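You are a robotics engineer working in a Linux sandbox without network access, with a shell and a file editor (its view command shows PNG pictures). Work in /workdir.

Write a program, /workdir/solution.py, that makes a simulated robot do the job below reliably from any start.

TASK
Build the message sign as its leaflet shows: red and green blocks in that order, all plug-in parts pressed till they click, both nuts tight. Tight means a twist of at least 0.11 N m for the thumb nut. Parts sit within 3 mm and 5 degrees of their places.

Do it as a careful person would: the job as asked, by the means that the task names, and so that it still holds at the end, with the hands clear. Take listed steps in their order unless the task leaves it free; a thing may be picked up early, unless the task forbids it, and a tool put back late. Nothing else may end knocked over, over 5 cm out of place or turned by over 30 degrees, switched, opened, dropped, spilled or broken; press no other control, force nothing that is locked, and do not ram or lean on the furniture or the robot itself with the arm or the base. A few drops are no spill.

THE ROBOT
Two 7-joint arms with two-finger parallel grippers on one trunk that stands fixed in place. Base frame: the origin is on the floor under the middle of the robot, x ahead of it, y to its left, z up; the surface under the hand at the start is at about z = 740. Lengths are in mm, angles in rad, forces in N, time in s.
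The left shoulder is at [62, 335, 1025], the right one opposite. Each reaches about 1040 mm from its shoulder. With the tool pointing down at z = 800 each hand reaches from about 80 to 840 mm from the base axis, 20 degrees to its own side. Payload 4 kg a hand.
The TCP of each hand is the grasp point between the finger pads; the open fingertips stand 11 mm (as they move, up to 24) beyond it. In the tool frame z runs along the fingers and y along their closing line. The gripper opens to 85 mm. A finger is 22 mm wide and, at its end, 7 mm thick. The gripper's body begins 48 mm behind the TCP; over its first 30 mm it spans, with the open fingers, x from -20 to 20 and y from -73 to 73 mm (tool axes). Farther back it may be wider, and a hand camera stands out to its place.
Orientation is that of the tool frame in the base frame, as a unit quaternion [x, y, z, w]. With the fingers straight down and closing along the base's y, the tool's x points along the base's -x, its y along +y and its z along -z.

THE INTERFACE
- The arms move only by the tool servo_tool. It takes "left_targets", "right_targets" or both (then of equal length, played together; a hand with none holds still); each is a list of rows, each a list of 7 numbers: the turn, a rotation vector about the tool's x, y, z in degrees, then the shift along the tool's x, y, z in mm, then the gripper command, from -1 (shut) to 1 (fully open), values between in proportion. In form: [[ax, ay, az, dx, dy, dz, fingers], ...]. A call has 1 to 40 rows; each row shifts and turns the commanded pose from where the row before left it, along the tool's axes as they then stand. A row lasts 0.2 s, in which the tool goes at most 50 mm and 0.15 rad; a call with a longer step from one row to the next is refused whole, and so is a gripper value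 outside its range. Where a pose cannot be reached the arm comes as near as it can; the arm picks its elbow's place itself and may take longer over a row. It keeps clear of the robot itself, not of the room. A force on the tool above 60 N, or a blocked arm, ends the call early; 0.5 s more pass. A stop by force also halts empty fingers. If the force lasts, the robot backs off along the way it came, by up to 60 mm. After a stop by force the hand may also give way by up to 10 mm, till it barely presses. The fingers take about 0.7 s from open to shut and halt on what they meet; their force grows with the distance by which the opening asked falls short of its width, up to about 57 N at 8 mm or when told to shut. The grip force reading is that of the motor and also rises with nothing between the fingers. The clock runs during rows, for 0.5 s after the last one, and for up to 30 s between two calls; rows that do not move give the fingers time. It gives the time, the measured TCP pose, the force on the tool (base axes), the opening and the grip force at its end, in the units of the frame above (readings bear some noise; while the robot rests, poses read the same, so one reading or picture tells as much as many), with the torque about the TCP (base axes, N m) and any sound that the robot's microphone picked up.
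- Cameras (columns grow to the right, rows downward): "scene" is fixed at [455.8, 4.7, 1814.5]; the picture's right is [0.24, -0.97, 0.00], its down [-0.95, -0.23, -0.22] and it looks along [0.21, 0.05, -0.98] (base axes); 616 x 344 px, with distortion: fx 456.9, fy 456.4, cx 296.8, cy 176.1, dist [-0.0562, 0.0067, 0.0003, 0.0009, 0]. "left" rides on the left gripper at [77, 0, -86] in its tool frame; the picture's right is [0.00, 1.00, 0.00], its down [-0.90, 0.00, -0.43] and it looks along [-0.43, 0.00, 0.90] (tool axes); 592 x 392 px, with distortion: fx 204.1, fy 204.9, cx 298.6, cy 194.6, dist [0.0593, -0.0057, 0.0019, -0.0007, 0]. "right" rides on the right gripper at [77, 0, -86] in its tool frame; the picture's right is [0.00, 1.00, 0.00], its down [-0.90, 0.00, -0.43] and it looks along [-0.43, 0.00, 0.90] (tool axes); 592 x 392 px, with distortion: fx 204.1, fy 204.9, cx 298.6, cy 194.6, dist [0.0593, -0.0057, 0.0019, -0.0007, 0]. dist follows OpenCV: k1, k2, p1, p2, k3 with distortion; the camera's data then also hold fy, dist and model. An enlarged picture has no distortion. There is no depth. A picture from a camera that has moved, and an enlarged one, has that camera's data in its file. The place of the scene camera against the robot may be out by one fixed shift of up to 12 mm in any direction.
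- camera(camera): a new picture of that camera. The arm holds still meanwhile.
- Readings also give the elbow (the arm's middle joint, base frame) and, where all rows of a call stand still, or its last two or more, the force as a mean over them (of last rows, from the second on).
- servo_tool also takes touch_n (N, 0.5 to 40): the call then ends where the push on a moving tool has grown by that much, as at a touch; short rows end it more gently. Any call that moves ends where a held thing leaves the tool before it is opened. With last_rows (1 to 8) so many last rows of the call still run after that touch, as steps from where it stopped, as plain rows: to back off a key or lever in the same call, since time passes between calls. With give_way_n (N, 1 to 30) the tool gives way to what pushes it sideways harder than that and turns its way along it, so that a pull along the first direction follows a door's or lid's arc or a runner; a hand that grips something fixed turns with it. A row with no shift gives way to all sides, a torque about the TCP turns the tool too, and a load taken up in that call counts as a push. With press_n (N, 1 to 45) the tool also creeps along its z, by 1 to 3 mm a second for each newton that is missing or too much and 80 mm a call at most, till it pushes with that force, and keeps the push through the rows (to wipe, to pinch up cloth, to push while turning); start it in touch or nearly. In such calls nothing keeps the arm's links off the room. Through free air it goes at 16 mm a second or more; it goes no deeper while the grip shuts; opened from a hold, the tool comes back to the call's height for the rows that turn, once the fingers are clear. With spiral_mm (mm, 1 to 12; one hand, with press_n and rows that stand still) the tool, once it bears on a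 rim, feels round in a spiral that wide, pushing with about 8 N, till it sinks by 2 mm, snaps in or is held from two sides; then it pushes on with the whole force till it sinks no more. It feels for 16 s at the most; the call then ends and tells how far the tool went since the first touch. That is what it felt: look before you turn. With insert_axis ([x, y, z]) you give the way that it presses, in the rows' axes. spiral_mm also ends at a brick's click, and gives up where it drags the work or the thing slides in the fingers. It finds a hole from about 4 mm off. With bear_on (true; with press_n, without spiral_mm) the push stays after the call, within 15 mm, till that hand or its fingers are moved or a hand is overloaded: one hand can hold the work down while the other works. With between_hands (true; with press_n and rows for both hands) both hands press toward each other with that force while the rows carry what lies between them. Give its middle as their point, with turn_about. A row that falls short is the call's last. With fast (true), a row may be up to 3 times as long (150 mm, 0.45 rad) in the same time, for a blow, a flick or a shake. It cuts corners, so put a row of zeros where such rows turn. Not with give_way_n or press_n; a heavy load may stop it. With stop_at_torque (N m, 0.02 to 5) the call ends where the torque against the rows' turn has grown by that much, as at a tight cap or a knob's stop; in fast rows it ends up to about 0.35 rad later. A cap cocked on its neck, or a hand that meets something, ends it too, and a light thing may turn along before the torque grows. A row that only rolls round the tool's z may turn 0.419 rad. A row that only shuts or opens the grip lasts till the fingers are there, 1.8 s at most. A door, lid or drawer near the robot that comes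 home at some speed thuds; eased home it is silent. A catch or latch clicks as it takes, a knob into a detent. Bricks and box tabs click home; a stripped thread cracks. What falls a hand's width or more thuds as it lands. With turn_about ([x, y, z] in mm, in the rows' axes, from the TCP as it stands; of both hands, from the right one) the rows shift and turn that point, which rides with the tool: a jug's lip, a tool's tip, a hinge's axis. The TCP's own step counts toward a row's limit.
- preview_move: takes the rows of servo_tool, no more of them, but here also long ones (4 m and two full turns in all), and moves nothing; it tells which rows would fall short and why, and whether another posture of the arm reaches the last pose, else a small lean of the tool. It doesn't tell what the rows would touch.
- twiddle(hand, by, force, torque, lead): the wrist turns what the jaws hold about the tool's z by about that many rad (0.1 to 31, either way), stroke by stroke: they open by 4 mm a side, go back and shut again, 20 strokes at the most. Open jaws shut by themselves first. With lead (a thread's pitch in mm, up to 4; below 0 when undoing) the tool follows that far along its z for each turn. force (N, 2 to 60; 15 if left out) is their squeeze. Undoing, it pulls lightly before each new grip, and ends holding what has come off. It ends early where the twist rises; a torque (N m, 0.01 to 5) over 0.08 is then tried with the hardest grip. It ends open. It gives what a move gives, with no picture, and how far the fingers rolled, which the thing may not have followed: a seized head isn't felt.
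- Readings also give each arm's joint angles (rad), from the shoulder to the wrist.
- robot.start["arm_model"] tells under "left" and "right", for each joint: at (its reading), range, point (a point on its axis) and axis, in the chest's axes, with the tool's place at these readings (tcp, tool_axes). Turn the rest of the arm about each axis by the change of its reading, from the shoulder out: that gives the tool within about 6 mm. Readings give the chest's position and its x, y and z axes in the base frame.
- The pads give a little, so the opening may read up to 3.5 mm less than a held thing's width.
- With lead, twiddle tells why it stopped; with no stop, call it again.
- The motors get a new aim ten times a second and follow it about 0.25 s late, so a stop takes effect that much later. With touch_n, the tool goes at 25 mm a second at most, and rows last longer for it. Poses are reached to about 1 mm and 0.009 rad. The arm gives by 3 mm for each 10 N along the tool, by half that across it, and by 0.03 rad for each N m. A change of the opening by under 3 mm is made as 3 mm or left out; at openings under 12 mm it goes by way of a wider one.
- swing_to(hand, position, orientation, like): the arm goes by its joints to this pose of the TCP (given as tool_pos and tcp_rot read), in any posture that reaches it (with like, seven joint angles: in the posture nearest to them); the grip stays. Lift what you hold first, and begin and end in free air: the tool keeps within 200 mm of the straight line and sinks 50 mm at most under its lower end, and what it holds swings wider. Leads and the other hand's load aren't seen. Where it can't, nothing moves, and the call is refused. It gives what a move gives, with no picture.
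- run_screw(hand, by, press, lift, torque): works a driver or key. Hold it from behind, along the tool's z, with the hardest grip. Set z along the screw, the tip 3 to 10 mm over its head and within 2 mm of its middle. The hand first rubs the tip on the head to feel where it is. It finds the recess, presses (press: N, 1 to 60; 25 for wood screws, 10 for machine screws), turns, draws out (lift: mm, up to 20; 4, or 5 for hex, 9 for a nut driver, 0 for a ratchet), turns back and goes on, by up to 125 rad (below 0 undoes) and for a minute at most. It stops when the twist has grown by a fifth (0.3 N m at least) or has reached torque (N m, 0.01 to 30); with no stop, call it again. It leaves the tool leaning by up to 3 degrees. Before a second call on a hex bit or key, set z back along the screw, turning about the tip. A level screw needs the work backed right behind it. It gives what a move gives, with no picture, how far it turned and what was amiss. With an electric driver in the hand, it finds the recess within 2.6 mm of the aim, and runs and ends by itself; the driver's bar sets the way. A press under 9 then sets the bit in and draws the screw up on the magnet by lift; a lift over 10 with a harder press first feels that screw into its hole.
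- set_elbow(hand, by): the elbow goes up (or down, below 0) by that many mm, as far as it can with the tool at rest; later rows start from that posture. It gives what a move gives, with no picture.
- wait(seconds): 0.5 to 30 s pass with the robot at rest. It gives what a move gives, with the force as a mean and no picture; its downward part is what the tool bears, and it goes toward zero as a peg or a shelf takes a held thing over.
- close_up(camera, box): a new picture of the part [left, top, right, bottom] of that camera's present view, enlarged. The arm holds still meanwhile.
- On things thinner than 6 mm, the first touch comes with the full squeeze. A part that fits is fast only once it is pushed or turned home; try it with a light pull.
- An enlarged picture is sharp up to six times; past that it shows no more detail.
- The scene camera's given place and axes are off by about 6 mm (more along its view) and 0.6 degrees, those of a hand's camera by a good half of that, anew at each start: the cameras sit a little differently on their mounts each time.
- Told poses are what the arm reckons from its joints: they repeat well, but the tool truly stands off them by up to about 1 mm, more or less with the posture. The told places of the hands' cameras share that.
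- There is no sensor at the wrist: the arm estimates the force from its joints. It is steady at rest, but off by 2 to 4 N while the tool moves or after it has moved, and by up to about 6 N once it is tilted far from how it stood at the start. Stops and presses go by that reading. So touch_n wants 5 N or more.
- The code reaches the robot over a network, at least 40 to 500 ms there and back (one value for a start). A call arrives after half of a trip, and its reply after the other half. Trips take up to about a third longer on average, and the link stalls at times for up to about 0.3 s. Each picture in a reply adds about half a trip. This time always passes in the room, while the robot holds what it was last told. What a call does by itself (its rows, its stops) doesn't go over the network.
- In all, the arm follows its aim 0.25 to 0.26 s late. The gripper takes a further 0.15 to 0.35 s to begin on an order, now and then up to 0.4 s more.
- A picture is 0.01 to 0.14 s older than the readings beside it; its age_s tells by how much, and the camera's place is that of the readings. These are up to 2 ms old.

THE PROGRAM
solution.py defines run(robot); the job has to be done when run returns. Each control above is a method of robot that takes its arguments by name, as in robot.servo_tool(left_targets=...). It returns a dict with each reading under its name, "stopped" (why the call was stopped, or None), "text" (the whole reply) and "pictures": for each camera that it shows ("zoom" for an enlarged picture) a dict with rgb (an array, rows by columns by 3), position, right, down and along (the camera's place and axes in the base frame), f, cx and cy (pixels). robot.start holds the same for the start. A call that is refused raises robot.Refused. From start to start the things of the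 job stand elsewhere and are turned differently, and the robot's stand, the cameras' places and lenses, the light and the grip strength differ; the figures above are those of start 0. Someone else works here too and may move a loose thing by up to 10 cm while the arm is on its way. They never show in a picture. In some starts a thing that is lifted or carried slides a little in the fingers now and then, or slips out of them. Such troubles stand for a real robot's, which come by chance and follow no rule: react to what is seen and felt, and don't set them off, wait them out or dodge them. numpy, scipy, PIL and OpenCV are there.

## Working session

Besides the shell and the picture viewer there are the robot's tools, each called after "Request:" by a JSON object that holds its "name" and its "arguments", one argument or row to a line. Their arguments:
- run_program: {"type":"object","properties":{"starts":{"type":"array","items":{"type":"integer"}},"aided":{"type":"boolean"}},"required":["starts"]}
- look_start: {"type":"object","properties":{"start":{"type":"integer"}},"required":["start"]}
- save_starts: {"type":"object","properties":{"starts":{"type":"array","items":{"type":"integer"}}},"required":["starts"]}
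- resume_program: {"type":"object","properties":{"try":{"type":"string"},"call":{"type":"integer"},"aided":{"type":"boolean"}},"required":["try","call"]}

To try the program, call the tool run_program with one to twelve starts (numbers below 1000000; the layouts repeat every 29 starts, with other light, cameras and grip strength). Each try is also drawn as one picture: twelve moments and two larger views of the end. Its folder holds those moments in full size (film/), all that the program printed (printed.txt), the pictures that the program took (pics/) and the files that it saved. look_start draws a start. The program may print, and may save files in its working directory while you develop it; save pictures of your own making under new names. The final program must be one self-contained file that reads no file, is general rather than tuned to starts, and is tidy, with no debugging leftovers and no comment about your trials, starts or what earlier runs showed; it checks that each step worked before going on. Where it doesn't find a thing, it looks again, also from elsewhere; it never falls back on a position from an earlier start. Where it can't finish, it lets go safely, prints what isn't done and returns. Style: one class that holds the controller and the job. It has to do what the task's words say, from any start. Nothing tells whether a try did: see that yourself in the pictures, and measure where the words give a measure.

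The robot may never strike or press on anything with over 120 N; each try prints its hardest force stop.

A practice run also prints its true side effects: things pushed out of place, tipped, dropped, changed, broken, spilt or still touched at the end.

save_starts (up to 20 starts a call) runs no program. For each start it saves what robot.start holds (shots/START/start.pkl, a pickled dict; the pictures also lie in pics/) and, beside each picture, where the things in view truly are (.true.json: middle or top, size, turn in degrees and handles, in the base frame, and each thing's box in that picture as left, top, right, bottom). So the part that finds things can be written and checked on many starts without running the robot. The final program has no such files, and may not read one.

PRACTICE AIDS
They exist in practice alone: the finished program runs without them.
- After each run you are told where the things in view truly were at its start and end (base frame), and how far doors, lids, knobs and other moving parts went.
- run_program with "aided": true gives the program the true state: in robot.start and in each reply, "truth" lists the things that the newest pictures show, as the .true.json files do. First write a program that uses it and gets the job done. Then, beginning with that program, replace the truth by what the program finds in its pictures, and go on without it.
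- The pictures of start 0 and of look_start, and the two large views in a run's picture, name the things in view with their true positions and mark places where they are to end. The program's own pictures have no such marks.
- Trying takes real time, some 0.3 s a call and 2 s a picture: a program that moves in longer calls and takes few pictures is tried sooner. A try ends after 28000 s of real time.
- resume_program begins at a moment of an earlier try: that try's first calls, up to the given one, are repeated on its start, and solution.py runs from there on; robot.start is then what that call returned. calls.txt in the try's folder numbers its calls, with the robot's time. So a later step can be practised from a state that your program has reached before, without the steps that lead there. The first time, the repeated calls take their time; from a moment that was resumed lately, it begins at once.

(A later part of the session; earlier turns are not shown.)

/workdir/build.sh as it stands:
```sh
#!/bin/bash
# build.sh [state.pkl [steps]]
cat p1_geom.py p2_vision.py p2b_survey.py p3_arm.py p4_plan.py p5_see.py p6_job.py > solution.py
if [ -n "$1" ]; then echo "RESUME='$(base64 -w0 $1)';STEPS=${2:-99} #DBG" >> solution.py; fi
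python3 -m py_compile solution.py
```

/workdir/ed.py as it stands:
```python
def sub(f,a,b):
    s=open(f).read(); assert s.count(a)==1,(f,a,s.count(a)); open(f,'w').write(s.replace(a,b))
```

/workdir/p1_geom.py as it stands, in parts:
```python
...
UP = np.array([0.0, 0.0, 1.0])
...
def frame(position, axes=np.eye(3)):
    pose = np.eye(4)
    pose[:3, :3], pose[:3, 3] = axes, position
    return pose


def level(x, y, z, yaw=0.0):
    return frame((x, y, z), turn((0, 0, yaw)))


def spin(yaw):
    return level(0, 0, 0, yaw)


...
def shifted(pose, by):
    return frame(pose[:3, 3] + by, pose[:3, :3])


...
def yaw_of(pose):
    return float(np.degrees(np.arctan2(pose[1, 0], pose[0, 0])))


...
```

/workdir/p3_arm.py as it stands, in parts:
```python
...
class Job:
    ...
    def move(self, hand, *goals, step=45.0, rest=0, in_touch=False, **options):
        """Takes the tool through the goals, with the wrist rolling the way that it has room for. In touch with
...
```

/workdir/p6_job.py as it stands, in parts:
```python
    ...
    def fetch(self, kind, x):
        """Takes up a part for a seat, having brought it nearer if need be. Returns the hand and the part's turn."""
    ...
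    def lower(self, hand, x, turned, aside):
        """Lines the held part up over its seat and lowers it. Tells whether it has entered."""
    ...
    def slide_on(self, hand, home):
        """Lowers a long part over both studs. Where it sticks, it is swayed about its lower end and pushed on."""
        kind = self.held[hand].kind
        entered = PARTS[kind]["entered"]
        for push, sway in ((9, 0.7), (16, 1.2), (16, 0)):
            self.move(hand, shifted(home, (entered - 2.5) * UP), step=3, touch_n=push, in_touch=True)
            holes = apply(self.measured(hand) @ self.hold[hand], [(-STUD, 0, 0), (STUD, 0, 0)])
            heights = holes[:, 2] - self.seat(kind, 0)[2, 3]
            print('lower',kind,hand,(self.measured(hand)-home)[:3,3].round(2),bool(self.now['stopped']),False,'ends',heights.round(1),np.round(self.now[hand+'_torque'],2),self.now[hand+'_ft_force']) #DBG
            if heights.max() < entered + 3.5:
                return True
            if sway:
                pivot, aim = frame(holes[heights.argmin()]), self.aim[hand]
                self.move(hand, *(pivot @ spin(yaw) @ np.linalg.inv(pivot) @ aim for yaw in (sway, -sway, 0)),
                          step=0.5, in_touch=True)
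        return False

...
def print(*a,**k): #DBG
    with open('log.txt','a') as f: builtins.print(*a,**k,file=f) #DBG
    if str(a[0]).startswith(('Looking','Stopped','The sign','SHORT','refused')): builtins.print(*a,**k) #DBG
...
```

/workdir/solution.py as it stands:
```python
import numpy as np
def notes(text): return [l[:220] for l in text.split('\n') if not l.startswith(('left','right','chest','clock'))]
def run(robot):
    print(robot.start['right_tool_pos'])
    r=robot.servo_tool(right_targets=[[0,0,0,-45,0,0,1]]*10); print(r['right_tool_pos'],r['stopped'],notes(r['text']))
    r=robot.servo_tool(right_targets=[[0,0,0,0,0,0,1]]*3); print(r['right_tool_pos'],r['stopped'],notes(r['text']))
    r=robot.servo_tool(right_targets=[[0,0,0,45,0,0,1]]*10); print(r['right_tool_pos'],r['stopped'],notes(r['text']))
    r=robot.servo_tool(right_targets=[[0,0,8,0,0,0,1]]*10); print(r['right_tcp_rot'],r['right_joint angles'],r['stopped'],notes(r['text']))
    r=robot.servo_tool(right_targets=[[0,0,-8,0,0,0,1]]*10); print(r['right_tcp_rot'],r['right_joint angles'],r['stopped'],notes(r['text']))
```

```bash
cd /workdir && cat p2_vision.py
```

```text
def level_grid(low, high, z, cell):
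    x, y = np.meshgrid(np.arange(low[0], high[0], cell), np.arange(low[1], high[1], cell), indexing="ij")
    return np.dstack([x, y, np.full_like(x, z)])


def around(point, half):
    return np.asarray(point, float) + [[half * i, half * j, 0] for i in (-1, 1) for j in (-1, 1)]


def outline(x, y, z, length, width, wall=0.0, hollow=False, steps=(1.0, 3.0)):
    """Edge samples of a rectangle: point, normal away from the material, height of the wall below."""
    rows = []
    for axis, (across, along) in enumerate(((length, width), (width, length))):
        spread = np.linspace(-along / 2 + 0.8, along / 2 - 0.8, int(along / steps[axis]))
        for side in (-1, 1):
            edge = np.zeros((len(spread), 6))
            edge[:, axis], edge[:, 1 - axis] = side * across / 2, spread
            edge[:, 3 + axis] = -side if hollow else side
            rows.append(edge + (x, y, z, 0, 0, wall))
    return np.vstack(rows)


def circle(x, y, z, radius, wall=0.0, hollow=False, count=24):
    bearing = (np.arange(count) + 0.5) * 2 * np.pi / count
    spokes = np.stack([np.cos(bearing), np.sin(bearing)], 1)
    return np.column_stack([spokes * radius + (x, y), np.full(count, z), -spokes if hollow else spokes,
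                            np.full(count, wall)])


def edges_in(mix, *groups):
    """Edge samples together with the mix of red, green and blue in which their material is the brighter side."""
    rows = np.vstack(groups)
    return np.column_stack([rows, np.tile(mix, (len(rows), 1))])


def stud_holes(z):
    return [circle(x, 0, z, 2.95, hollow=True, count=32) for x in (-STUD, STUD)]


BLOCKS = ("red", "green")
STUD, STUD_TOP = 158.0, 48.0
SLOTS = 38.6 * (2.5 - np.arange(6))
END_SLOT = 131.8
RAIL = 105.0
DOTS = [circle(4.673 * (i - 3.5), 4.673 * (j - 3.5), 14, 1.93, count=8) for i in range(8) for j in range(8)]

# A part's frame has its origin in the middle of its underside, and the jaws close along its y.
# width: between the jaws; tips: height of the fingertips on it; lies, seat: height of its underside on the table and
# in the sign; period: the turn after which it looks the same from above (0: any); clear, entered: the heights over
# its seat above which it touches nothing, and below which it has found its opening.
BLOCK = dict(size=(38, 38, 14), width=38, tips=3.5, lies=0, seat=15, period=90, clear=11, entered=2.8)
PARTS = {
    "plate": dict(size=(344, 58, 8), width=58, tips=2, lies=0, seat=0, period=180,
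                  edges=edges_in((0, -0.55, 1), outline(0, 0, 8, 344, 58))),
    "board": dict(size=(332, 44, 8), width=44, tips=-2.5, lies=14, seat=12, period=360, clear=42, entered=3.5,
                  edges=edges_in((1, 0, 0), outline(0, 0, 8, 286, 36), circle(END_SLOT, 0, 6.9, 3.2, hollow=True),
                                 *[outline(x, y, 6.9, 12.4 if x == -END_SLOT else 20.4, 2.9, hollow=True)
                                   for x in (*SLOTS, -END_SLOT) for y in (-12.9, 12.9)])),
    "surround": dict(size=(344, 58, 24), width=58, tips=6, lies=0, seat=8, period=180, clear=36, entered=3.5,
                     edges=edges_in((1, 0, -1), outline(0, 0, 24, 344, 58, 24), *stud_holes(24),
                                    outline(0, 0, 24, 292, 50, 24, True, (99, 3)))),
    "window": dict(size=(344, 58, 3), width=58, tips=-3, lies=14, seat=32, period=180, clear=22, entered=6.5,
                   edges=edges_in((0.7, -1.6, 0.25), outline(0, 0, 3, 344, 58), *stud_holes(3))),
    "bezel": dict(size=(344, 58, 5), width=58, tips=-2, lies=14, seat=35, period=180, clear=19, entered=5.5,
                  edges=edges_in((0.25, -1, 0.25), outline(0, 0, 5, 344, 58, 5),
                                 outline(0, 0, 5, 220, 39.2, 5, True, (99, 3)))),
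    "rest": dict(size=(220, 72, 14), lies=0, period=180,
                 edges=edges_in((1, 0, 0), outline(0, 0, 3, 200, 72, steps=(99, 3)),
                                *[outline(x, 0, 14, 10, 72, 11, steps=(1, 1)) for x in (-RAIL, RAIL)])),
    "holder": dict(size=(30, 30, 10), width=30, tips=2.5, lies=0, period=90,
                   edges=edges_in((1, 0, 0), outline(0, 0, 10, 30, 30, steps=(1, 1)), circle(0, 0, 10, 4, hollow=True))),
    "red": dict(BLOCK, edges=edges_in((1, -1, 0), *DOTS)),
    "green": dict(BLOCK, edges=edges_in((-1, 1, 0), *DOTS)),
    "card": dict(size=(20, 38, 14), width=21.6, tips=7.7, lies=0, seat=15, period=180, clear=11, entered=6.5,
                 edges=np.vstack([edges_in((-0.5, -0.5, 1), outline(0, 0, 6.6, 20, 38, 1.6, steps=(1, 1))),
                                  edges_in((1, 0, 0), outline(0, 0, 14, 15.4, 21.6, steps=(1, 1)))])),
    "buzzer": dict(size=(18, 18, 15), width=18, tips=6.5, lies=0, seat=15, period=0, clear=11, entered=3.6,
                   edges=edges_in((0, -1, 0), circle(0, 0, 14.5, 8.95, 9.5, count=48),
                                  circle(0, 0, 15, 1.5, hollow=True, count=32))),
    "nut": dict(size=(22, 22, 15), width=21.5, tips=4, lies=0, seat=40, period=0, clear=14, entered=6,
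                edges=edges_in((1, 0, -1), circle(0, 0, 14.3, 10.6, 14, count=64))),
}

CELL = 2.0
GRID = level_grid((300, -720), (1060, 620), TABLE + 12, CELL)
MAT = np.float32([105, 145, 108])
SMALL = {"red": (19, 29), "green": (19, 29), "card": (19, 24), "buzzer": (9, 14), "nut": (11, 16), "holder": (15, 23)}


def sample(view, image, points):
    """Values of an image of this view at points in the room, and whether they are in the picture."""
    pixels = project(view, points).astype(np.float32)
    inside = np.all((pixels > 1.5) & (pixels < np.array(image.shape[1::-1]) - 2.5), -1)
    values = cv2.remap(image, pixels[..., 0], pixels[..., 1], cv2.INTER_CUBIC, borderMode=cv2.BORDER_REPLICATE)
    return values, inside


def hidden(view, points):
    """Which points lie behind one of the boxes that stand in this view."""
    covered = np.zeros(np.shape(points)[:-1], bool)
    for pose, half in view.get("boxes", ()):
        back = np.linalg.inv(pose)
        eye = apply(back, view["pose"][:3, 3])
        ray = apply(back, points) - eye + 1e-9
        first, second = (-np.asarray(half) - eye) / ray, (np.asarray(half) - eye) / ray
        enter, leave = np.minimum(first, second).max(-1), np.maximum(first, second).min(-1)
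        covered |= (enter < np.minimum(leave, 1)) & (leave > 0)
    return covered


def silhouette(view, edges, pose):
    """The part's edge samples as this view sees them: a wall that faces the camera ends at its foot."""
    normals = edges[:, 3:5] @ pose[:3, :2].T
    facing = np.sum(normals * (view["pose"][:3, 3] - apply(pose, edges[:, :3])), 1) > 0
    return edges[:, :3] - np.outer(facing * edges[:, 5], UP), normals


def slopes(view, mix, grid, blur):
    """Directions of the steps in a mix of colours on a level grid of points, each of about unit length."""
    values, inside = sample(view, np.float32(view["rgb"] @ mix), grid)
    values = cv2.GaussianBlur(values, (0, 0), blur)
    slope = np.dstack(np.gradient(values)) * blur * 2.5
    seen = cv2.erode((inside & ~hidden(view, grid)).astype(np.uint8), np.ones((5, 5), np.uint8))
    return slope / (np.linalg.norm(slope, axis=2, keepdims=True) + 8) * seen[..., None], seen


def search(part, views, guess, reach, yaws, cell, allowed=None):
    """The level pose near a guess at which the part's edges best match the views, and how well (up to 1)."""
    top = guess[2, 3] + part["size"][2]
    radius = int(np.hypot(*part["size"][:2]) / 2 / cell * 1.15 + 12 / cell)
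    margin = np.asarray(reach) + radius * cell
    grid = level_grid(guess[:2, 3] - margin, guess[:2, 3] + margin, top, cell)
    mix = part["edges"][0, 6:]
    edges = part["edges"][np.all(part["edges"][:, 6:] == mix, 1)]
    fields = [slopes(view, mix, grid, 1.3) for view in views]
    count = sum(seen for _, seen in fields).astype(np.float32)
    field = (sum(slope for slope, _ in fields) / np.maximum(count, 1)[..., None]).astype(np.float32)
    field = np.dstack([field, np.minimum(count, 1)])
    places = grid[radius:-radius, radius:-radius]
    best = (-1.0, guess)
    for yaw in yaws:
        pose = level(*guess[:3, 3], yaw)
        local, normals = silhouette(views[0], edges, pose)
        points = apply(pose, local if len(views) == 1 else edges[:, :3])
        if len(views) == 1:
            eye = views[0]["pose"][:3, 3]
            points = eye + (points - eye) * ((top - eye[2]) / (points[:, 2:] - eye[2]))
        cells = np.clip(np.round((points[:, :2] - guess[:2, 3]) / cell).astype(int) + radius, 0, 2 * radius)
        kernel = np.zeros((2 * radius + 1, 2 * radius + 1, 3), np.float32)
        np.add.at(kernel, tuple(cells.T), np.column_stack([-normals[:, :2], np.ones(len(cells))]) / len(cells))
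        along, across, seen = (cv2.matchTemplate(field[..., k], kernel[..., k], cv2.TM_CCORR) for k in range(3))
        score = (along + across) / np.maximum(seen, 0.8 * seen.max() + 1e-6)
        if allowed is not None:
            score = np.where(allowed(places), score, -1)
        peak = np.unravel_index(np.argmax(score), score.shape)
        if score[peak] > best[0]:
            best = (float(score[peak]), level(*places[peak][:2], guess[2, 3], yaw))
    return best[1], best[0]


def edge_hits(view, part, pose, span):
    """Looks across each visible edge sample for the step of colour nearest to it."""
    local, normals = silhouette(view, part["edges"], pose)
    points = apply(pose, local)
    pixel = np.linalg.norm(points - view["pose"][:3, 3], axis=1).mean() / view["f"]
    pace = pixel / 3
    offsets = np.arange(-int((span + 3 * pixel) / pace), int((span + 3 * pixel) / pace) + 1) * pace
    colours, inside = sample(view, np.float32(view["rgb"]), points[:, None] + offsets[:, None] * normals[:, None])
    values = np.einsum("ijk,ik->ij", colours, part["edges"][:, 6:])
    visible = inside[:, np.abs(offsets) <= span].all(1) & ~hidden(view, points)
    drop = -gaussian_filter1d(values, 2.5, axis=1, order=1) * 8
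    crest = (drop >= np.roll(drop, 1, 1)) & (drop > np.roll(drop, -1, 1)) & (np.abs(offsets) <= span + pixel / 2)
    merit = np.where(crest, drop, 0) * np.exp(-0.5 * (offsets / (span + pixel)) ** 2)
    peak = np.clip(np.argmax(merit, 1), 1, len(offsets) - 2)
    before, at, after = (drop[np.arange(len(peak)), peak + k] for k in (-1, 0, 1))
    found = visible & (merit.max(1) > 4)
    offset = offsets[peak] + pace * np.clip((before - after) / np.minimum(2 * (before - 2 * at + after), -1e-6), -1, 1)
    hits = points + offset[:, None] * normals
    planes = np.cross(hits - view["pose"][:3, 3], np.cross(pose[:3, 2], normals))
    planes /= np.linalg.norm(planes, axis=1, keepdims=True)
    rows = np.column_stack([local, hits, planes, np.sum(planes * normals, 1), at / (at + 15), np.full(len(at), pixel)])
    return rows[found], int(visible.sum())


def fit(part, views, guess, doubt, spans=(2.0, 1.0, 0.5)):
    """Fits the part's pose to the edges in the views. Doubt is that of the guess, in the part's axes (mm,
    degrees). Returns the pose, the share of visible edges that agree, and the doubt that is left."""
    pose, spread, agree = guess, 0.0, 0.0
    prior = np.diag(1 / np.r_[doubt, 0.1] ** 2)
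    normal = prior
    for span in spans:
        found = [edge_hits(view, part, pose, span) for view in views]
        rows, visible = np.vstack([rows for rows, _ in found]), sum(count for _, count in found)
        if len(rows) < 12:
            return guess, 0.0, np.asarray(doubt, float)
        local, hits, planes, (lean, strength, pixel) = rows[:, :3], rows[:, 3:6], rows[:, 6:9], rows[:, 9:].T
        for scale in np.geomspace(span, max(span / 4, 0.12), 6):
            miss = np.sum(planes * (apply(pose, local) - hits), 1) + spread * lean
            own = planes @ pose[:3, :3]
            slope = np.column_stack([own, np.radians(np.cross(local, own)), lean])
            weight = strength / (1 + (miss / scale) ** 2) ** 2 / pixel ** 2
            change = np.linalg.inv(guess) @ pose
            normal = slope.T @ (weight[:, None] * slope) + prior
            step = -np.linalg.solve(normal, slope.T @ (weight * miss)
                                    + prior @ np.r_[change[:3, 3], turn_of(change[:3, :3]), spread])
            pose, spread = pose @ frame(step[:3], turn(step[3:6])), spread + step[6]
        agree = np.sum(np.abs(miss) < 0.15 + 0.6 * pixel) / visible
    return pose, float(agree), np.sqrt(np.diag(np.linalg.inv(normal)))[:6]


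def is_long(kind):
    return PARTS[kind]["size"][0] > 100


def corners(kind, margin=0.0):
    length, width, height = PARTS[kind]["size"]
    return np.array([(i * (length / 2 + margin), j * (width / 2 + margin), z)
                     for i in (-1, 1) for j in (-1, 1) for z in (0, height)])


def body(kind, pose):
    """The box that a part fills."""
    half = np.array(PARTS[kind]["size"]) / 2
    return pose @ frame((0, 0, half[2])), half


def grasp_at(x, z, width, lean):
    """The tool with its fingertips at a place and its camera on the +x side, toward which the fingers lean."""
    axes = turn((0, -lean, 0)) @ turn((0, 0, 180)) @ DOWN
    return frame(np.array([x, 0, z]) - axes[:, 2] * tip_depth(width), axes)


def grasp_of(kind):
    """The tool in a part's frame. A long part is held near enough to one end for the camera to see it."""
    return grasp_at(70.0 * is_long(kind), PARTS[kind]["tips"], PARTS[kind]["width"], 0)


def locate(kind, view, guess, reach, swing, part=None):
    """A part that lies level within reach (mm) and swing (degrees) of a guess: its pose and how well it shows.
    The sides of a long part match wherever it lies along them, so its ends have to show too."""
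    part = part or PARTS[kind]
    cell, pace = (1.0, 0.5) if is_long(kind) else (0.5, 3.0)
    yaws = yaw_of(guess) + pace * np.arange(-(swing // pace), swing // pace + 1) if part["period"] else [yaw_of(guess)]
    rough, score = search(part, [view], guess, (reach, reach), yaws, cell)
    pose, agree, _ = fit(part, [view], rough, (2, 2, 0.4, 0.1, 0.1, 2 if part["period"] else 0.01),
                         spans=(2 * cell, cell * 1.2, 0.5))
    ends = 1 #DBG
    if is_long(kind):
        across = dict(part, edges=part["edges"][np.abs(part["edges"][:, 3]) > 0.7])
        ends = fit(across, [view], pose, (0.3, 0.1, 0.1, 0.01, 0.01, 0.01), spans=(1.0,))[1]
        agree = min(agree, 1.6 * ends)
    print('  locate',kind,round(score,2),round(agree,2),'ends',round(ends,2),pose[:3,3].round(1),round(yaw_of(pose),2)) #DBG
    return level(*pose[:2, 3], guess[2, 3], yaw_of(pose)), min(score, agree)



def stud_offset(view, foot):
    """How far a stud, bright against the bezel, stands from the place expected for its foot; zero if unclear."""
    middle = foot + 3.2 * UP
    grid = level_grid(middle[:2] - 9, middle[:2] + 9.1, middle[2], 0.2)
    light = np.uint8(np.clip(sample(view, np.float32(view["rgb"].mean(2)), grid)[0], 0, 255))
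    bright = morph(morph(light > 1.25 * cv2.medianBlur(light, 61) + 4, cv2.MORPH_OPEN, 3), cv2.MORPH_CLOSE, 7)
    labels = cv2.connectedComponents(np.uint8(bright))[1]
    blob = bright & (labels == labels[len(labels) // 2, len(labels) // 2])
    print('  stud',blob.sum()*.04,(grid[blob].mean(0) - middle).round(2) if blob.any() else None) #DBG
    if not 22 < blob.sum() * 0.2 ** 2 < 45:
        return np.zeros(3)
    return grid[blob].mean(0) - middle
```

```bash
cd /workdir && cat > tmp/e1.py <<'EOF'
from ed import sub
sub('p6_job.py','''                pivot, aim = frame(holes[heights.argmin()]), self.aim[hand]
                self.move(hand, *(pivot @ spin(yaw) @ np.linalg.inv(pivot) @ aim for yaw in (sway, -sway, 0)),
                          step=0.5, in_touch=True)
''','''                pivot = level(*holes[heights.argmin()], yaw_of(self.sign))
                lever = np.linalg.inv(pivot) @ self.aim[hand]
                path = np.array(((0, 1), (0, -1), (0, 0), (3, 0), (-3, 0), (0, 0))) * sway
                self.move(hand, *(pivot @ level(along, 0, 0, yaw) @ lever for along, yaw in path), step=0.6, in_touch=True)
''')
sub('p6_job.py','''"""Lowers a long part over both studs. Where it sticks, it is swayed about its lower end and pushed on."""''',
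'''"""Lowers a long part over both studs. Where it sticks, it is swayed about its lower end and along its
        length, and pushed on."""''')
EOF
./px tmp/e1.py; ls runs/034_start76/*.pkl; grep "== step" runs/034_start76/log.txt; cat runs/040*/log.txt | head -40; tail -25 solution.py | cut -c1-260
```

```text
runs/034_start76/state_110.pkl
runs/034_start76/state_138.pkl
runs/034_start76/state_164.pkl
runs/034_start76/state_198.pkl
runs/034_start76/state_227.pkl
runs/034_start76/state_256.pkl
runs/034_start76/state_280.pkl
runs/034_start76/state_309.pkl
runs/034_start76/state_412.pkl
runs/034_start76/state_433.pkl
runs/034_start76/state_62.pkl
runs/034_start76/state_64.pkl
runs/034_start76/state_85.pkl
== step plate 0 t 138 call 62
== step board 0 t 158 call 64
== step green 96 t 188 call 85
  press 20 False 20.5;  press 32 False 32.1;  press 45 True 45.7;== step red 58 t 224 call 110
== step red 19 t 276 call 138
  press 20 False 19.6;  press 32 True 32.3;== step green -19 t 310 call 164
  press 20 False 19.7;  press 32 True 32.0;== step red -58 t 357 call 198
  press 20 False 20.5;  press 32 False 31.9;  press 45 True 45.2;== step red -96 t 396 call 227
  press 20 False 20.8;  press 32 False 32.1;  press 45 True 45.5;== step buzzer 132 t 440 call 256
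  press 20 False 20.2;  press 32 True 31.9;== step card -132 t 470 call 280
  press 20 False 19.8;  press 32 False 31.2;  press 45 True 44.6;== step surround 0 t 517 call 309
== step window 0 t 681 call 412
== step bezel 0 t 710 call 433
== step surround 0 t 517 call 0
  locate surround 0.89 1.0 ends 1.0 [492.9 -94.7 739.6] 88.26
  locate surround 0.91 0.8 ends 1.0 [492.6 -94.3 739.7] 88.29
pick surround left 9.7 0 [ 0.7  0.1 -0.2] None
Looking again: the fingers missed the surround.
stock [('rest', 459, 264, 92), ('rest', 726, -154, 93), ('rest', 732, 256, 90), ('surround', 466, -161, 88), ('holder', 640, -221, 0)]
  locate surround 0.91 1.0 ends 1.0 [ 463.3 -161.3  739.4] 88.15
  locate surround 0.91 0.8 ends 0.98 [ 463.9 -161.7  739.7] 88.06
pick surround left 9.4 0 [-0.3 -0.2  0.2] None
  taken 1.0 [-0.72 -0.09 -0.01] [-0.01  0.06  0.12]
  held 1.0 [ 0.09 -0.02 -0.07] [ 0.01  0.15 -0.02] [1.0, 1.0, 0.68, 0.48]
  sign 1.0 [610.35  69.29 740.  ] 93.25 [0.22 0.66 0.29]
above [[-157.9, -0.0, 28.5], [158.1, 0.5, 28.6]] [0.5, 1.6, -1.3] [-0.34, 0.15, 0.17] None []
stop [[-159.1, -0.4, 1.3], [156.9, 0.5, 1.0]] [2.1, 3.9, -0.5] [-0.3, 0.23, 0.02] None []
above [[-158.1, 0.0, 28.9], [157.9, 0.5, 29.0]] [1.4, 1.9, 0.1] [-0.29, 0.33, 0.21] None []
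stop [[-158.4, -0.6, 0.8], [157.6, -0.1, 0.9]] [0.6, 2.2, -1.3] [-0.53, 0.02, 0.04] None []
above [[-156.8, -0.8, 28.5], [159.2, -0.3, 27.8]] [0.6, 2.3, -2.7] [-0.38, 0.18, 0.24] None []
stop [[-157.7, -0.5, 24.5], [158.3, 0.0, 23.3]] [0.0, 2.4, -0.7] [0.09, 0.25, 0.28] stopped in row 5 (left hand): the force on the tool changed by as much as was asked; the commanded pose now lies on the row's line, as far along as the tool got []
above [[-159.9, -0.4, 29.0], [156.1, -0.4, 28.7]] [0.7, 1.5, -2.9] [-0.38, 0.14, 0.13] None []
stop [[-159.0, 0.2, 0.8], [157.0, 0.2, 0.1]] [0.9, 1.3, -0.9] [-0.34, 0.23, 0.18] None []
    Job(robot).run()
RESUME=None;TEST=[] #DBG
def resume(robot): #DBG
    import pickle,base64; d,things,plate,left=pickle.loads(base64.b64decode(RESUME)); j=Job.__new__(Job); j.__dict__.update(d); j.robot=robot; j.now=robot.start; j.held={}; j.pulled={}; j.borrowed=None; j.pulled_for=None #DBG
    j.things=[Thing(k,p) for k,p,_ in things]; j.pulled={t:q[2] for t,q in zip(j.things,things) if q[2]}; j.plate=next((t for t in j.things if t.kind=='plate'),Thing('plate',plate)) #DBG
    j.prepare=lambda: left[:STEPS]; j.run() #DBG
RESUME='gASVFwgAAAAAAAAofZQojANhaW2UfZQojARsZWZ0lIwWbnVtcHkuX2NvcmUubXVsdGlhcnJheZSMDF9yZWNvbnN0cnVjdJSTlIwFbnVtcHmUjAduZGFycmF5lJOUSwCFlEMBYpSHlFKUKEsBSwRLBIaUaAeMBWR0eXBllJOUjAJmOJSJiIeUUpQoSwOMATyUTk5OSv////9K/////0sAdJRiiUOAAAAAAAAAsLwAAAAAAADwPwAAAAAAAAAA
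def slide_on(self,hand,home):
    def look(tag):
        part=self.measured(hand)@self.hold[hand]; seat=home@self.hold[hand]
        print(tag,apply(np.linalg.inv(seat)@part,[(-158,0,0),(158,0,0)]).round(1).tolist(),self.now[hand+'_ft_force'],self.now[hand+'_torque'],self.now['stopped'],notes(self.heard)[1:])
        self.shoot(hand,apply(part,around((158,0,24),9)))
    for off in ((0,0,0,0),(0,0,0,0),(1.5,0,0,0),(-1.5,0,0,0)):
        h=home@self.hold[hand]@level(*off)@np.linalg.inv(self.hold[hand])
        self.settle(hand,shifted(h,36*UP))
        self.move(hand,shifted(h,29*UP),step=3); look('above')
        self.move(hand,shifted(h,1*UP),step=3,touch_n=6,in_touch=True); look('stop')
        self.move(hand,shifted(h,50*UP),step=3,in_touch=True)
        self.swing(hand,shifted(h,50*UP),self.now[hand+'_joint angles'])
    raise SystemExit
Job.slide_on=slide_on
_r=run
def run(robot):
    try: _r(robot)
    except SystemExit: pass
```

```bash
cd /workdir && ./build.sh runs/034_start76/state_309.pkl 1 && cat >> solution.py <<'EOF'
TEST=[(1.8,0,0,0),(-2.2,0,0,0),(0,2,0,0),(0,-2,0,0),(1.5,1.5,0,0),(0,0,0,0.6),(1.5,0,0,-0.6)]
def install(self,kind,x):
    hand,turned=self.fetch(kind,x)
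    while TEST:
        print('TEST',TEST[0])
        ok=self.lower(hand,x,turned,(0,0)); print('RESULT',ok)
        self.move(hand,shifted(self.aim[hand],15*UP),step=4)
    raise SystemExit
Job.install=install
_r=run
def run(robot):
    try: _r(robot)
    except SystemExit: pass
EOF
```

```text
(no output)
```

Request:
{"name": "resume_program", "arguments": {
  "try": "034_start76",
  "call": 309
}}

```text
start 76: the program ran to its end; ended at 807 s after 143 calls; force stops 0; side effects: sign shell is still touched; picture: runs/041_start76/film.png
truly, at the start (base frame, mm): sign back plate middle [611.0, 70.0, 764.0], turned -87.0 degrees; driver board middle [462.0, 264.0, 758.0], turned -89.0 degrees; sign surround middle [493.0, -94.0, 752.0], turned -92.0 degrees; sign window middle [734.0, 259.0, 755.0], turned -90.0 degrees; sign bezel middle [728.0, -149.0, 756.0], turned -87.0 degrees; green dot matrix block middle [574.0, 391.0, 747.0], turned 80.0 degrees; red dot matrix block middle [549.0, 310.0, 747.0], turned 109.0 degrees; red dot matrix block middle [569.0, -338.0, 747.0], turned 168.0 degrees; green dot matrix block middle [577.0, -203.0, 747.0], turned -90.0 degrees; red dot matrix block middle [578.0, 458.0, 747.0], turned -163.0 degrees; red dot matrix block middle [614.0, 309.0, 747.0], turned 151.0 degrees; controller card middle [649.0, -300.0, 747.0], turned -64.0 degrees; buzzer middle [424.0, -64.0, 748.0], turned -47.0 degrees; thumb nut middle [514.0, -363.0, 747.0], turned 2.0 degrees; thumb nut middle [700.0, -383.0, 747.0], turned 158.0 degrees; parts rest middle [462.0, 264.0, 747.0], turned -89.0 degrees
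truly, at the end (base frame, mm): sign back plate middle [608.0, 64.0, 764.0], turned -87.0 degrees; driver board middle [609.0, 64.0, 756.0], turned -87.0 degrees; sign surround middle [608.0, 64.0, 776.0], turned -87.0 degrees; sign window middle [734.0, 259.0, 755.0], turned -90.0 degrees; sign bezel middle [728.0, -149.0, 756.0], turned -87.0 degrees; green dot matrix block middle [604.0, 161.0, 762.0], turned -87.0 degrees; red dot matrix block middle [606.0, 123.0, 762.0], turned 93.0 degrees; red dot matrix block middle [611.0, 6.0, 762.0], turned -87.0 degrees; green dot matrix block middle [610.0, 45.0, 762.0], turned -87.0 degrees; red dot matrix block middle [613.0, -32.0, 762.0], turned 93.0 degrees; red dot matrix block middle [608.0, 84.0, 762.0], turned 93.0 degrees; controller card middle [615.0, -67.0, 762.0], turned 93.0 degrees; buzzer middle [602.0, 196.0, 762.0], turned -104.0 degrees; thumb nut middle [514.0, -363.0, 747.0], turned 2.0 degrees; thumb nut middle [700.0, -383.0, 747.0], turned 158.0 degrees; parts rest middle [728.0, -149.0, 747.0], turned -87.0 degrees
Looking again: the fingers missed the surround.
```

```bash
cd /workdir && grep -E "TEST|RESULT|lower|held|SHORT" runs/041*/log.txt | cut -c1-170
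```

```text
TEST (1.8, 0, 0, 0)
  held 1.0 [ 0.17 -0.04 -0.4 ] [-0.03  0.25  0.02] [1.0, 1.0, 0.77, 0.53]
lower surround left [ 0.43  0.8  24.68] True False ends [26.2 24.1] [-0.38  0.11  0.1 ] [0.7, 3.9, -0.4]
lower surround left [0.53 2.1  0.38] False False ends [1.  0.1] [-0.45  0.43  0.19] [2.8, 5.9, -0.2]
RESULT True
TEST (-2.2, 0, 0, 0)
  held 1.0 [ 0.1  -0.04 -0.32] [-0.    0.3  -0.01] [1.0, 1.0, 0.72, 0.5]
lower surround left [ 0.55 -0.6   0.93] False False ends [1.4 0.7] [-0.65  0.16  0.1 ] [1.5, 2.7, -1.9]
RESULT True
TEST (0, 2, 0, 0)
  held 1.0 [ 0.08 -0.01 -0.36] [-0.01  0.26 -0.02] [1.0, 1.0, 0.75, 0.53]
lower surround left [ 0.23  0.47 23.82] True False ends [24.8 23.5] [-0.03  0.26  0.24] [1.2, 1.4, -1.6]
lower surround left [ 0.03  0.47 24.12] True False ends [25.1 23.8] [-0.53  0.08  0.04] [-0.3, 4.6, -1.3]
lower surround left [ 0.03 -0.13 22.92] True False ends [21.3 23.5] [-0.42  0.03  0.15] [0.2, 1.8, -1.9]
RESULT False
TEST (0, -2, 0, 0)
  held 1.0 [ 0.34  0.09 -2.77] [ 0.03 -1.38 -0.1 ] [0.81, 1.0, 1.0, 0.88]
lower surround left [ 1.01  0.5  25.35] True False ends [26.2 25. ] [-0.55 -0.01  0.1 ] [1.0, 3.8, -0.3]
lower surround left [1.01 1.4  8.25] False False ends [13.   6.4] [0.53 0.46 0.26] [1.9, 4.0, 11.2]
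lower surround left [2.31 1.3  3.65] False False ends [1.  4.7] [-0.53  0.19 -0.14] [1.8, 4.4, 4.3]
RESULT True
TEST (1.5, 1.5, 0, 0)
  held 1.0 [-0.22  0.09 -0.2 ] [ 0.08  1.05 -0.11] [1.0, 0.9, 0.71, 0.52]
lower surround left [ 0.43  0.92 24.93] True False ends [24.2 25.2] [-0.49 -0.05  0.18] [0.1, 2.7, -2.8]
lower surround left [-0.27  0.52 24.93] True False ends [24.5 25.1] [-0.62  0.28  0.01] [1.6, 3.8, -0.5]
lower surround left [ 0.23  0.42 24.93] True False ends [24.5 25.1] [-0.41 -0.16  0.18] [-1.9, 4.0, -1.9]
RESULT False
TEST (0, 0, 0, 0.6)
  held 1.0 [-0.2   0.06 -0.26] [ 0.08  0.98 -0.12] [1.0, 0.9, 0.69, 0.51]
lower surround left [ 0.06 -0.35 24.36] True False ends [24.  24.5] [-0.06  0.17 -0.05] [1.4, 1.4, -1.8]
lower surround left [ 1.06  0.85 23.16] True False ends [21.2 23.9] [-0.17 -0.01 -0.22] [0.8, 2.0, -3.1]
lower surround left [0.36 0.65 1.66] False False ends [3.9 0.8] [ 0.14  0.17 -0.1 ] [0.9, 3.3, 0.1]
RESULT True
TEST (1.5, 0, 0, -0.6)
  held 1.0 [-0.16  0.29 -0.36] [ 0.16  0.35 -0.29] [1.0, 1.0, 0.78, 0.68]
lower surround left [ 1.61  0.2  25.59] True False ends [27.3 25. ] [-0.29  0.02  0.28] [0.9, 3.5, -0.6]
lower surround left [ 0.41  1.6  23.49] True False ends [24.5 23.1] [-0.31  0.39  0.36] [1.0, 3.9, -3.5]
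lower surround left [0.11 0.1  1.49] False False ends [1.6 1.5] [-0.23  0.01  0.22] [0.3, 0.6, -2.8]
RESULT True
```

```bash
cd /workdir && cat > tmp/e1.py <<'EOF'
from ed import sub
sub('p6_job.py','''                lever = np.linalg.inv(pivot) @ self.aim[hand]
                path = np.array(((0, 1), (0, -1), (0, 0), (3, 0), (-3, 0), (0, 0))) * sway
''','''                lever = np.linalg.inv(pivot) @ shifted(self.aim[hand], -2.5 * UP)
                path = np.array(((0, 0), (0, 1), (3, 0), (0, -1), (-3, 0), (0, 1), (0, 0))) * sway
''')
EOF
./px tmp/e1.py; cat > tmp/exp1.py <<'EOF'
TEST=[(2.2,0,0,0),(0,2,0,0),(0,-2,0,0),(1.5,1.5,0,0),(1.5,-1.5,0,0),(0,0,0,0.6),(1.5,0,0,-0.6)]
def install(self,kind,x):
    hand,turned=self.fetch(kind,x)
    while TEST:
        print('TEST',TEST[0])
        ok=self.lower(hand,x,turned,(0,0)); print('RESULT',ok)
        self.move(hand,shifted(self.aim[hand],15*UP),step=4)
    raise SystemExit
Job.install=install
_r=run
def run(robot):
    try: _r(robot)
    except SystemExit: pass
EOF
./build.sh runs/034_start76/state_309.pkl 1 && cat tmp/exp1.py >> solution.py
```

```text
(no output)
```

Request:
{"name": "resume_program", "arguments": {
  "try": "034_start76",
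  "call": 309
}}

```text
start 76: the program ran to its end; ended at 880 s after 182 calls; force stops 0; side effects: sign shell is still touched; picture: runs/042_start76/film.png
truly, at the start (base frame, mm): sign back plate middle [611.0, 70.0, 764.0], turned -87.0 degrees; driver board middle [462.0, 264.0, 758.0], turned -89.0 degrees; sign surround middle [493.0, -94.0, 752.0], turned -92.0 degrees; sign window middle [734.0, 259.0, 755.0], turned -90.0 degrees; sign bezel middle [728.0, -149.0, 756.0], turned -87.0 degrees; green dot matrix block middle [574.0, 391.0, 747.0], turned 80.0 degrees; red dot matrix block middle [549.0, 310.0, 747.0], turned 109.0 degrees; red dot matrix block middle [569.0, -338.0, 747.0], turned 168.0 degrees; green dot matrix block middle [577.0, -203.0, 747.0], turned -90.0 degrees; red dot matrix block middle [578.0, 458.0, 747.0], turned -163.0 degrees; red dot matrix block middle [614.0, 309.0, 747.0], turned 151.0 degrees; controller card middle [649.0, -300.0, 747.0], turned -64.0 degrees; buzzer middle [424.0, -64.0, 748.0], turned -47.0 degrees; thumb nut middle [514.0, -363.0, 747.0], turned 2.0 degrees; thumb nut middle [700.0, -383.0, 747.0], turned 158.0 degrees; parts rest middle [462.0, 264.0, 747.0], turned -89.0 degrees
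truly, at the end (base frame, mm): sign back plate middle [614.0, 65.0, 764.0], turned -89.0 degrees; driver board middle [613.0, 65.0, 756.0], turned -89.0 degrees; sign surround middle [609.0, 65.0, 776.0], turned -88.0 degrees; sign window middle [734.0, 259.0, 755.0], turned -90.0 degrees; sign bezel middle [728.0, -149.0, 756.0], turned -87.0 degrees; green dot matrix block middle [612.0, 162.0, 762.0], turned -89.0 degrees; red dot matrix block middle [612.0, 124.0, 762.0], turned 91.0 degrees; red dot matrix block middle [614.0, 7.0, 762.0], turned -89.0 degrees; green dot matrix block middle [613.0, 46.0, 762.0], turned -89.0 degrees; red dot matrix block middle [614.0, -32.0, 762.0], turned 91.0 degrees; red dot matrix block middle [613.0, 85.0, 762.0], turned 91.0 degrees; controller card middle [615.0, -66.0, 762.0], turned 91.0 degrees; thumb nut middle [514.0, -363.0, 747.0], turned 2.0 degrees; thumb nut middle [700.0, -383.0, 747.0], turned 158.0 degrees; parts rest middle [728.0, -149.0, 747.0], turned -87.0 degrees; buzzer holder middle [640.0, -220.0, 745.0], turned -90.0 degrees
Looking again: the fingers missed the surround.
SHORT left stopped in row 1 (left hand): the held thing left the tool; the commanded pose is now the measured one [ -74.5  -221.53   -0.39] 5.019195357823436 137 [0.78, 1.203, -0.705, 0.609, 0.658, 1.463, 0.436] [343.0, 60.1, 1179.9] [1.4, 1.3, -1.1] ['stopped in row 1 (left hand): the held thing left the tool; the commanded pose is now the measured one']
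Looking again: the surround slipped.
```

```bash
cd /workdir && grep -E "TEST|RESULT|lower|held|SHORT" runs/042*/log.txt | cut -c1-170
```

```text
TEST (2.2, 0, 0, 0)
SHORT left stopped in row 1 (left hand): the held thing left the tool; the commanded pose is now the measured one [ -74.5  -221.53   -0.39] 5.019195357823436 137 [0.78, 1
TEST (2.2, 0, 0, 0)
  held 1.0 [ 0.23 -0.02 -0.23] [-0.02  0.37  0.01] [1.0, 1.0, 0.71, 0.5]
lower surround left [ 0.33  1.93 24.61] True False ends [25.  24.5] [-0.13  0.1   0.21] [1.6, 2.3, 0.2]
lower surround left [ 0.83  2.03 24.51] True False ends [24.3 24.6] [0.03 0.26 0.15] [0.8, 3.6, -1.2]
lower surround left [ 0.63 -0.27  0.91] False False ends [-0.3  1.4] [-0.44  0.03  0.24] [2.8, -0.6, -1.5]
RESULT True
TEST (0, 2, 0, 0)
  held 1.0 [ 0.17  0.05 -0.12] [ 0.03  0.45 -0.04] [1.0, 1.0, 0.7, 0.51]
lower surround left [-0.54 -1.94 24.07] True False ends [23.5 24.3] [-0.82  0.22  0.21] [1.1, 1.0, -2.1]
lower surround left [-0.84 -1.74  0.27] False False ends [-0.3  0.5] [-0.59  0.02  0.15] [0.6, -1.1, -0.6]
RESULT True
TEST (0, -2, 0, 0)
  held 1.0 [0.15 0.02 0.01] [ 0.06  0.71 -0.03] [1.0, 0.92, 0.65, 0.5]
lower surround left [ 1.18  0.54 24.22] True False ends [23.4 24.5] [-0.41  0.03  0.24] [1.2, 2.1, -1.6]
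lower surround left [0.78 0.54 1.42] False False ends [1.6 1.4] [-0.25  0.06 -0.03] [3.7, 4.0, -1.0]
RESULT True
TEST (1.5, 1.5, 0, 0)
  held 1.0 [0.13 0.05 0.05] [ 0.07  0.7  -0.04] [1.0, 0.89, 0.66, 0.51]
lower surround left [-0.28  1.22 24.31] True False ends [24.1 24.4] [-0.54 -0.24  0.18] [-1.8, 3.9, -0.3]
lower surround left [-0.18  0.72 14.31] True False ends [12.8 14.9] [-0.35  0.16  0.07] [0.0, 1.6, 0.2]
lower surround left [0.82 0.22 1.01] False False ends [0.2 1.3] [-0.24 -0.04  0.33] [1.7, -1.2, -1.8]
RESULT True
TEST (1.5, -1.5, 0, 0)
  held 1.0 [0.09 0.01 0.  ] [ 0.04  0.73 -0.04] [1.0, 0.88, 0.65, 0.49]
lower surround left [1.93 2.07 1.09] False False ends [0.7 1.3] [-0.34  0.36  0.12] [3.6, 5.4, -2.0]
RESULT True
TEST (0, 0, 0, 0.6)
  held 1.0 [0.11 0.04 0.01] [ 0.06  0.68 -0.05] [1.0, 0.89, 0.67, 0.5]
lower surround left [ 0.19  0.26 23.08] True False ends [21.5 23.7] [-0.45 -0.19  0.12] [-0.1, 2.4, -2.2]
lower surround left [-0.01  0.16 13.68] True False ends [14.  13.5] [-0.47  0.11 -0.02] [1.1, 3.0, -3.3]
lower surround left [-0.51 -0.34  1.78] False False ends [4.7 0.7] [0.31 0.33 0.08] [0.9, 1.7, 0.6]
RESULT True
TEST (1.5, 0, 0, -0.6)
  held 0.99 [ 0.84  0.14 -4.84] [ 0.08 -2.81 -0.16] [0.73, 0.84, 0.99, 0.99]
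lower surround left [ 0.46 -0.26 28.99] True False ends [31.  28.3] [-0.06  0.19  0.21] [0.6, 1.3, -0.3]
lower surround left [-0.14 -0.26 28.99] True False ends [30.  28.6] [-0.41  0.33  0.22] [1.7, 1.9, -1.7]
lower surround left [ 2.26  2.84 10.49] False False ends [14.7  8.9] [ 0.26  0.5  -0.06] [1.2, 6.6, 15.0]
RESULT False
```

```bash
cd /workdir && ls runs | wc -l; grep -H -E "Looking|Stopped" runs/0{2,3}*/log.txt | grep -v -E "runs/03[5-9]" | sed 's/runs\///; s/\/log.txt//' | cut -c1-130 | tail -60; grep -H "left the tool" runs/*/log.txt | sed 's/runs\///; s/\/log.txt//' | awk -F'measured one' '{print substr($1,1,50), substr($2,1,30)}'
```

```text
92
029_start10:Looking again: the fingers missed the red block.
029_start10:Looking again: there is no room to work.
029_start10:Looking again: there is no room to work.
029_start10:Looking again: there is no room to work.
029_start10:Looking again: there is no room to work.
029_start10:Stopped: there is no room to work. Not done: bezel, thumb nut, thumb nut.
029_start21:Looking again: the fingers missed the red block.
029_start21:Looking again: the fingers missed the red block.
029_start21:Looking again: the fingers missed the red block.
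029_start21:Looking again: the fingers missed the red block.
029_start21:Looking again: the fingers missed the red block.
029_start22:Looking again: the fingers missed the green block.
029_start22:Looking again: the red block does not go in.
029_start22:Looking again: the red block does not go in.
029_start22:Looking again: the fingers missed the green block.
029_start22:Looking again: the red block does not go in.
029_start22:Looking again: the red block does not go in.
029_start22:Looking again: the red block does not go in.
029_start22:Looking again: the thumb nut does not go in.
029_start22:Looking again: the fingers missed the thumb nut.
029_start28:Looking again: the fingers missed the red block.
029_start28:Looking again: the surround slipped.
029_start28:Looking again: the fingers missed the thumb nut.
031_start26:Stopped: the right camera could not be calibrated. Not done: the whole sign.
032_start33:Looking again: the thumb nut slipped.
032_start33:Looking again: the thumb nut does not go in.
032_start33:Looking again: the thumb nut does not go in.
032_start33:Looking again: the thumb nut slipped.
032_start33:Stopped: the thumb nut slipped. Not done: thumb nut.
032_start52:Looking again: the fingers missed the red block.
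032_start53:Looking again: the thumb nut slipped.
034_start62:Looking again: the fingers missed the red block.
034_start63:Looking again: the green block is not where it was seen.
034_start64:Looking again: the thumb nut is not where it was seen.
034_start67:Looking again: the sign is not where it was.
034_start67:Looking again: the surround is not where it was seen.
034_start67:Looking again: the surround is not where it was seen.
034_start67:Looking again: the surround is not where it was seen.
034_start67:Stopped: the surround is not where it was seen. Not done: surround, window, bezel, thumb nut, thumb nut.
034_start69:Looking again: the window slipped.
034_start69:Looking again: the thumb nut slipped.
034_start71:Looking again: the fingers missed the controller card.
034_start76:Looking again: the fingers missed the surround.
034_start76:Looking again: the sign is not where it was.
034_start76:Looking again: no bezel is in sight.
034_start76:Looking again: no bezel is in sight.
034_start76:Looking again: the bezel is not where it was seen.
034_start76:Stopped: no bezel is in sight. Not done: bezel, thumb nut, thumb nut.
034_start78:Looking again: the red block has shifted in the fingers.
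029_start28:SHORT left stopped in row 2 (left hand  [0.19 0.38 0.62] 0.3072878334
032_start33:SHORT right stopped in row 6 (right ha  [  8.65 -14.44  -8.94] 2.7497
032_start33:SHORT right stopped in row 4 (right ha  [ 0.14  0.2  -2.88] 0.2440443
032_start33:SHORT right stopped in row 5 (right ha  [-26.92  42.91  31.27] 7.8680
032_start53:SHORT right stopped in row 2 (right ha  [ 0.09 -0.16  0.15] 0.2820516
034_start69:SHORT left stopped in row 2 (left hand  [ 0.36 -0.27 -0.38] 0.1727142
034_start69:SHORT right stopped in row 1 (right ha  [  -6.24 -146.02    0.21] 47.
042_start76:SHORT left stopped in row 1 (left hand  [ -74.5  -221.53   -0.39] 5.0
```

```bash
cd /workdir && ls runs/034_start69 | head -20; grep -l -r "left the tool" runs --include=*.txt | head -30; head -5 runs/034_start69/calls.txt; grep -H -E "slipped|shifted in" runs/*/printed.txt | cut -c1-140
```

```text
calls.txt
film
film.png
log.txt
pics
printed.txt
solution.py
state_116.pkl
state_143.pkl
state_172.pkl
state_199.pkl
state_225.pkl
state_278.pkl
state_303.pkl
state_328.pkl
state_360.pkl
state_421.pkl
state_450.pkl
state_476.pkl
state_62.pkl
runs/032_start33/log.txt
runs/032_start33/printed.txt
runs/016_start6/printed.txt
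runs/032_start53/log.txt
runs/032_start53/printed.txt
runs/011_start0/printed.txt
runs/042_start76/log.txt
runs/042_start76/printed.txt
runs/029_start28/log.txt
runs/029_start28/printed.txt
runs/034_start69/log.txt
runs/034_start69/printed.txt
1 7.5 s servo_tool
2 9.2 s swing_to
3 16.9 s servo_tool
4 18.9 s swing_to
5 20.9 s servo_tool
runs/016_start6/printed.txt:Looking again: the green block slipped.
runs/016_start6/printed.txt:Looking again: the controller card slipped.
runs/029_start28/printed.txt:Looking again: the surround slipped.
runs/032_start33/printed.txt:Looking again: the thumb nut slipped.
runs/032_start33/printed.txt:Looking again: the thumb nut slipped.
runs/032_start33/printed.txt:Stopped: the thumb nut slipped. Not done: thumb nut.
runs/032_start53/printed.txt:Looking again: the thumb nut slipped.
runs/034_start69/printed.txt:Looking again: the window slipped.
runs/034_start69/printed.txt:Looking again: the thumb nut slipped.
runs/034_start78/printed.txt:Looking again: the red block has shifted in the fingers.
runs/042_start76/printed.txt:Looking again: the surround slipped.
```

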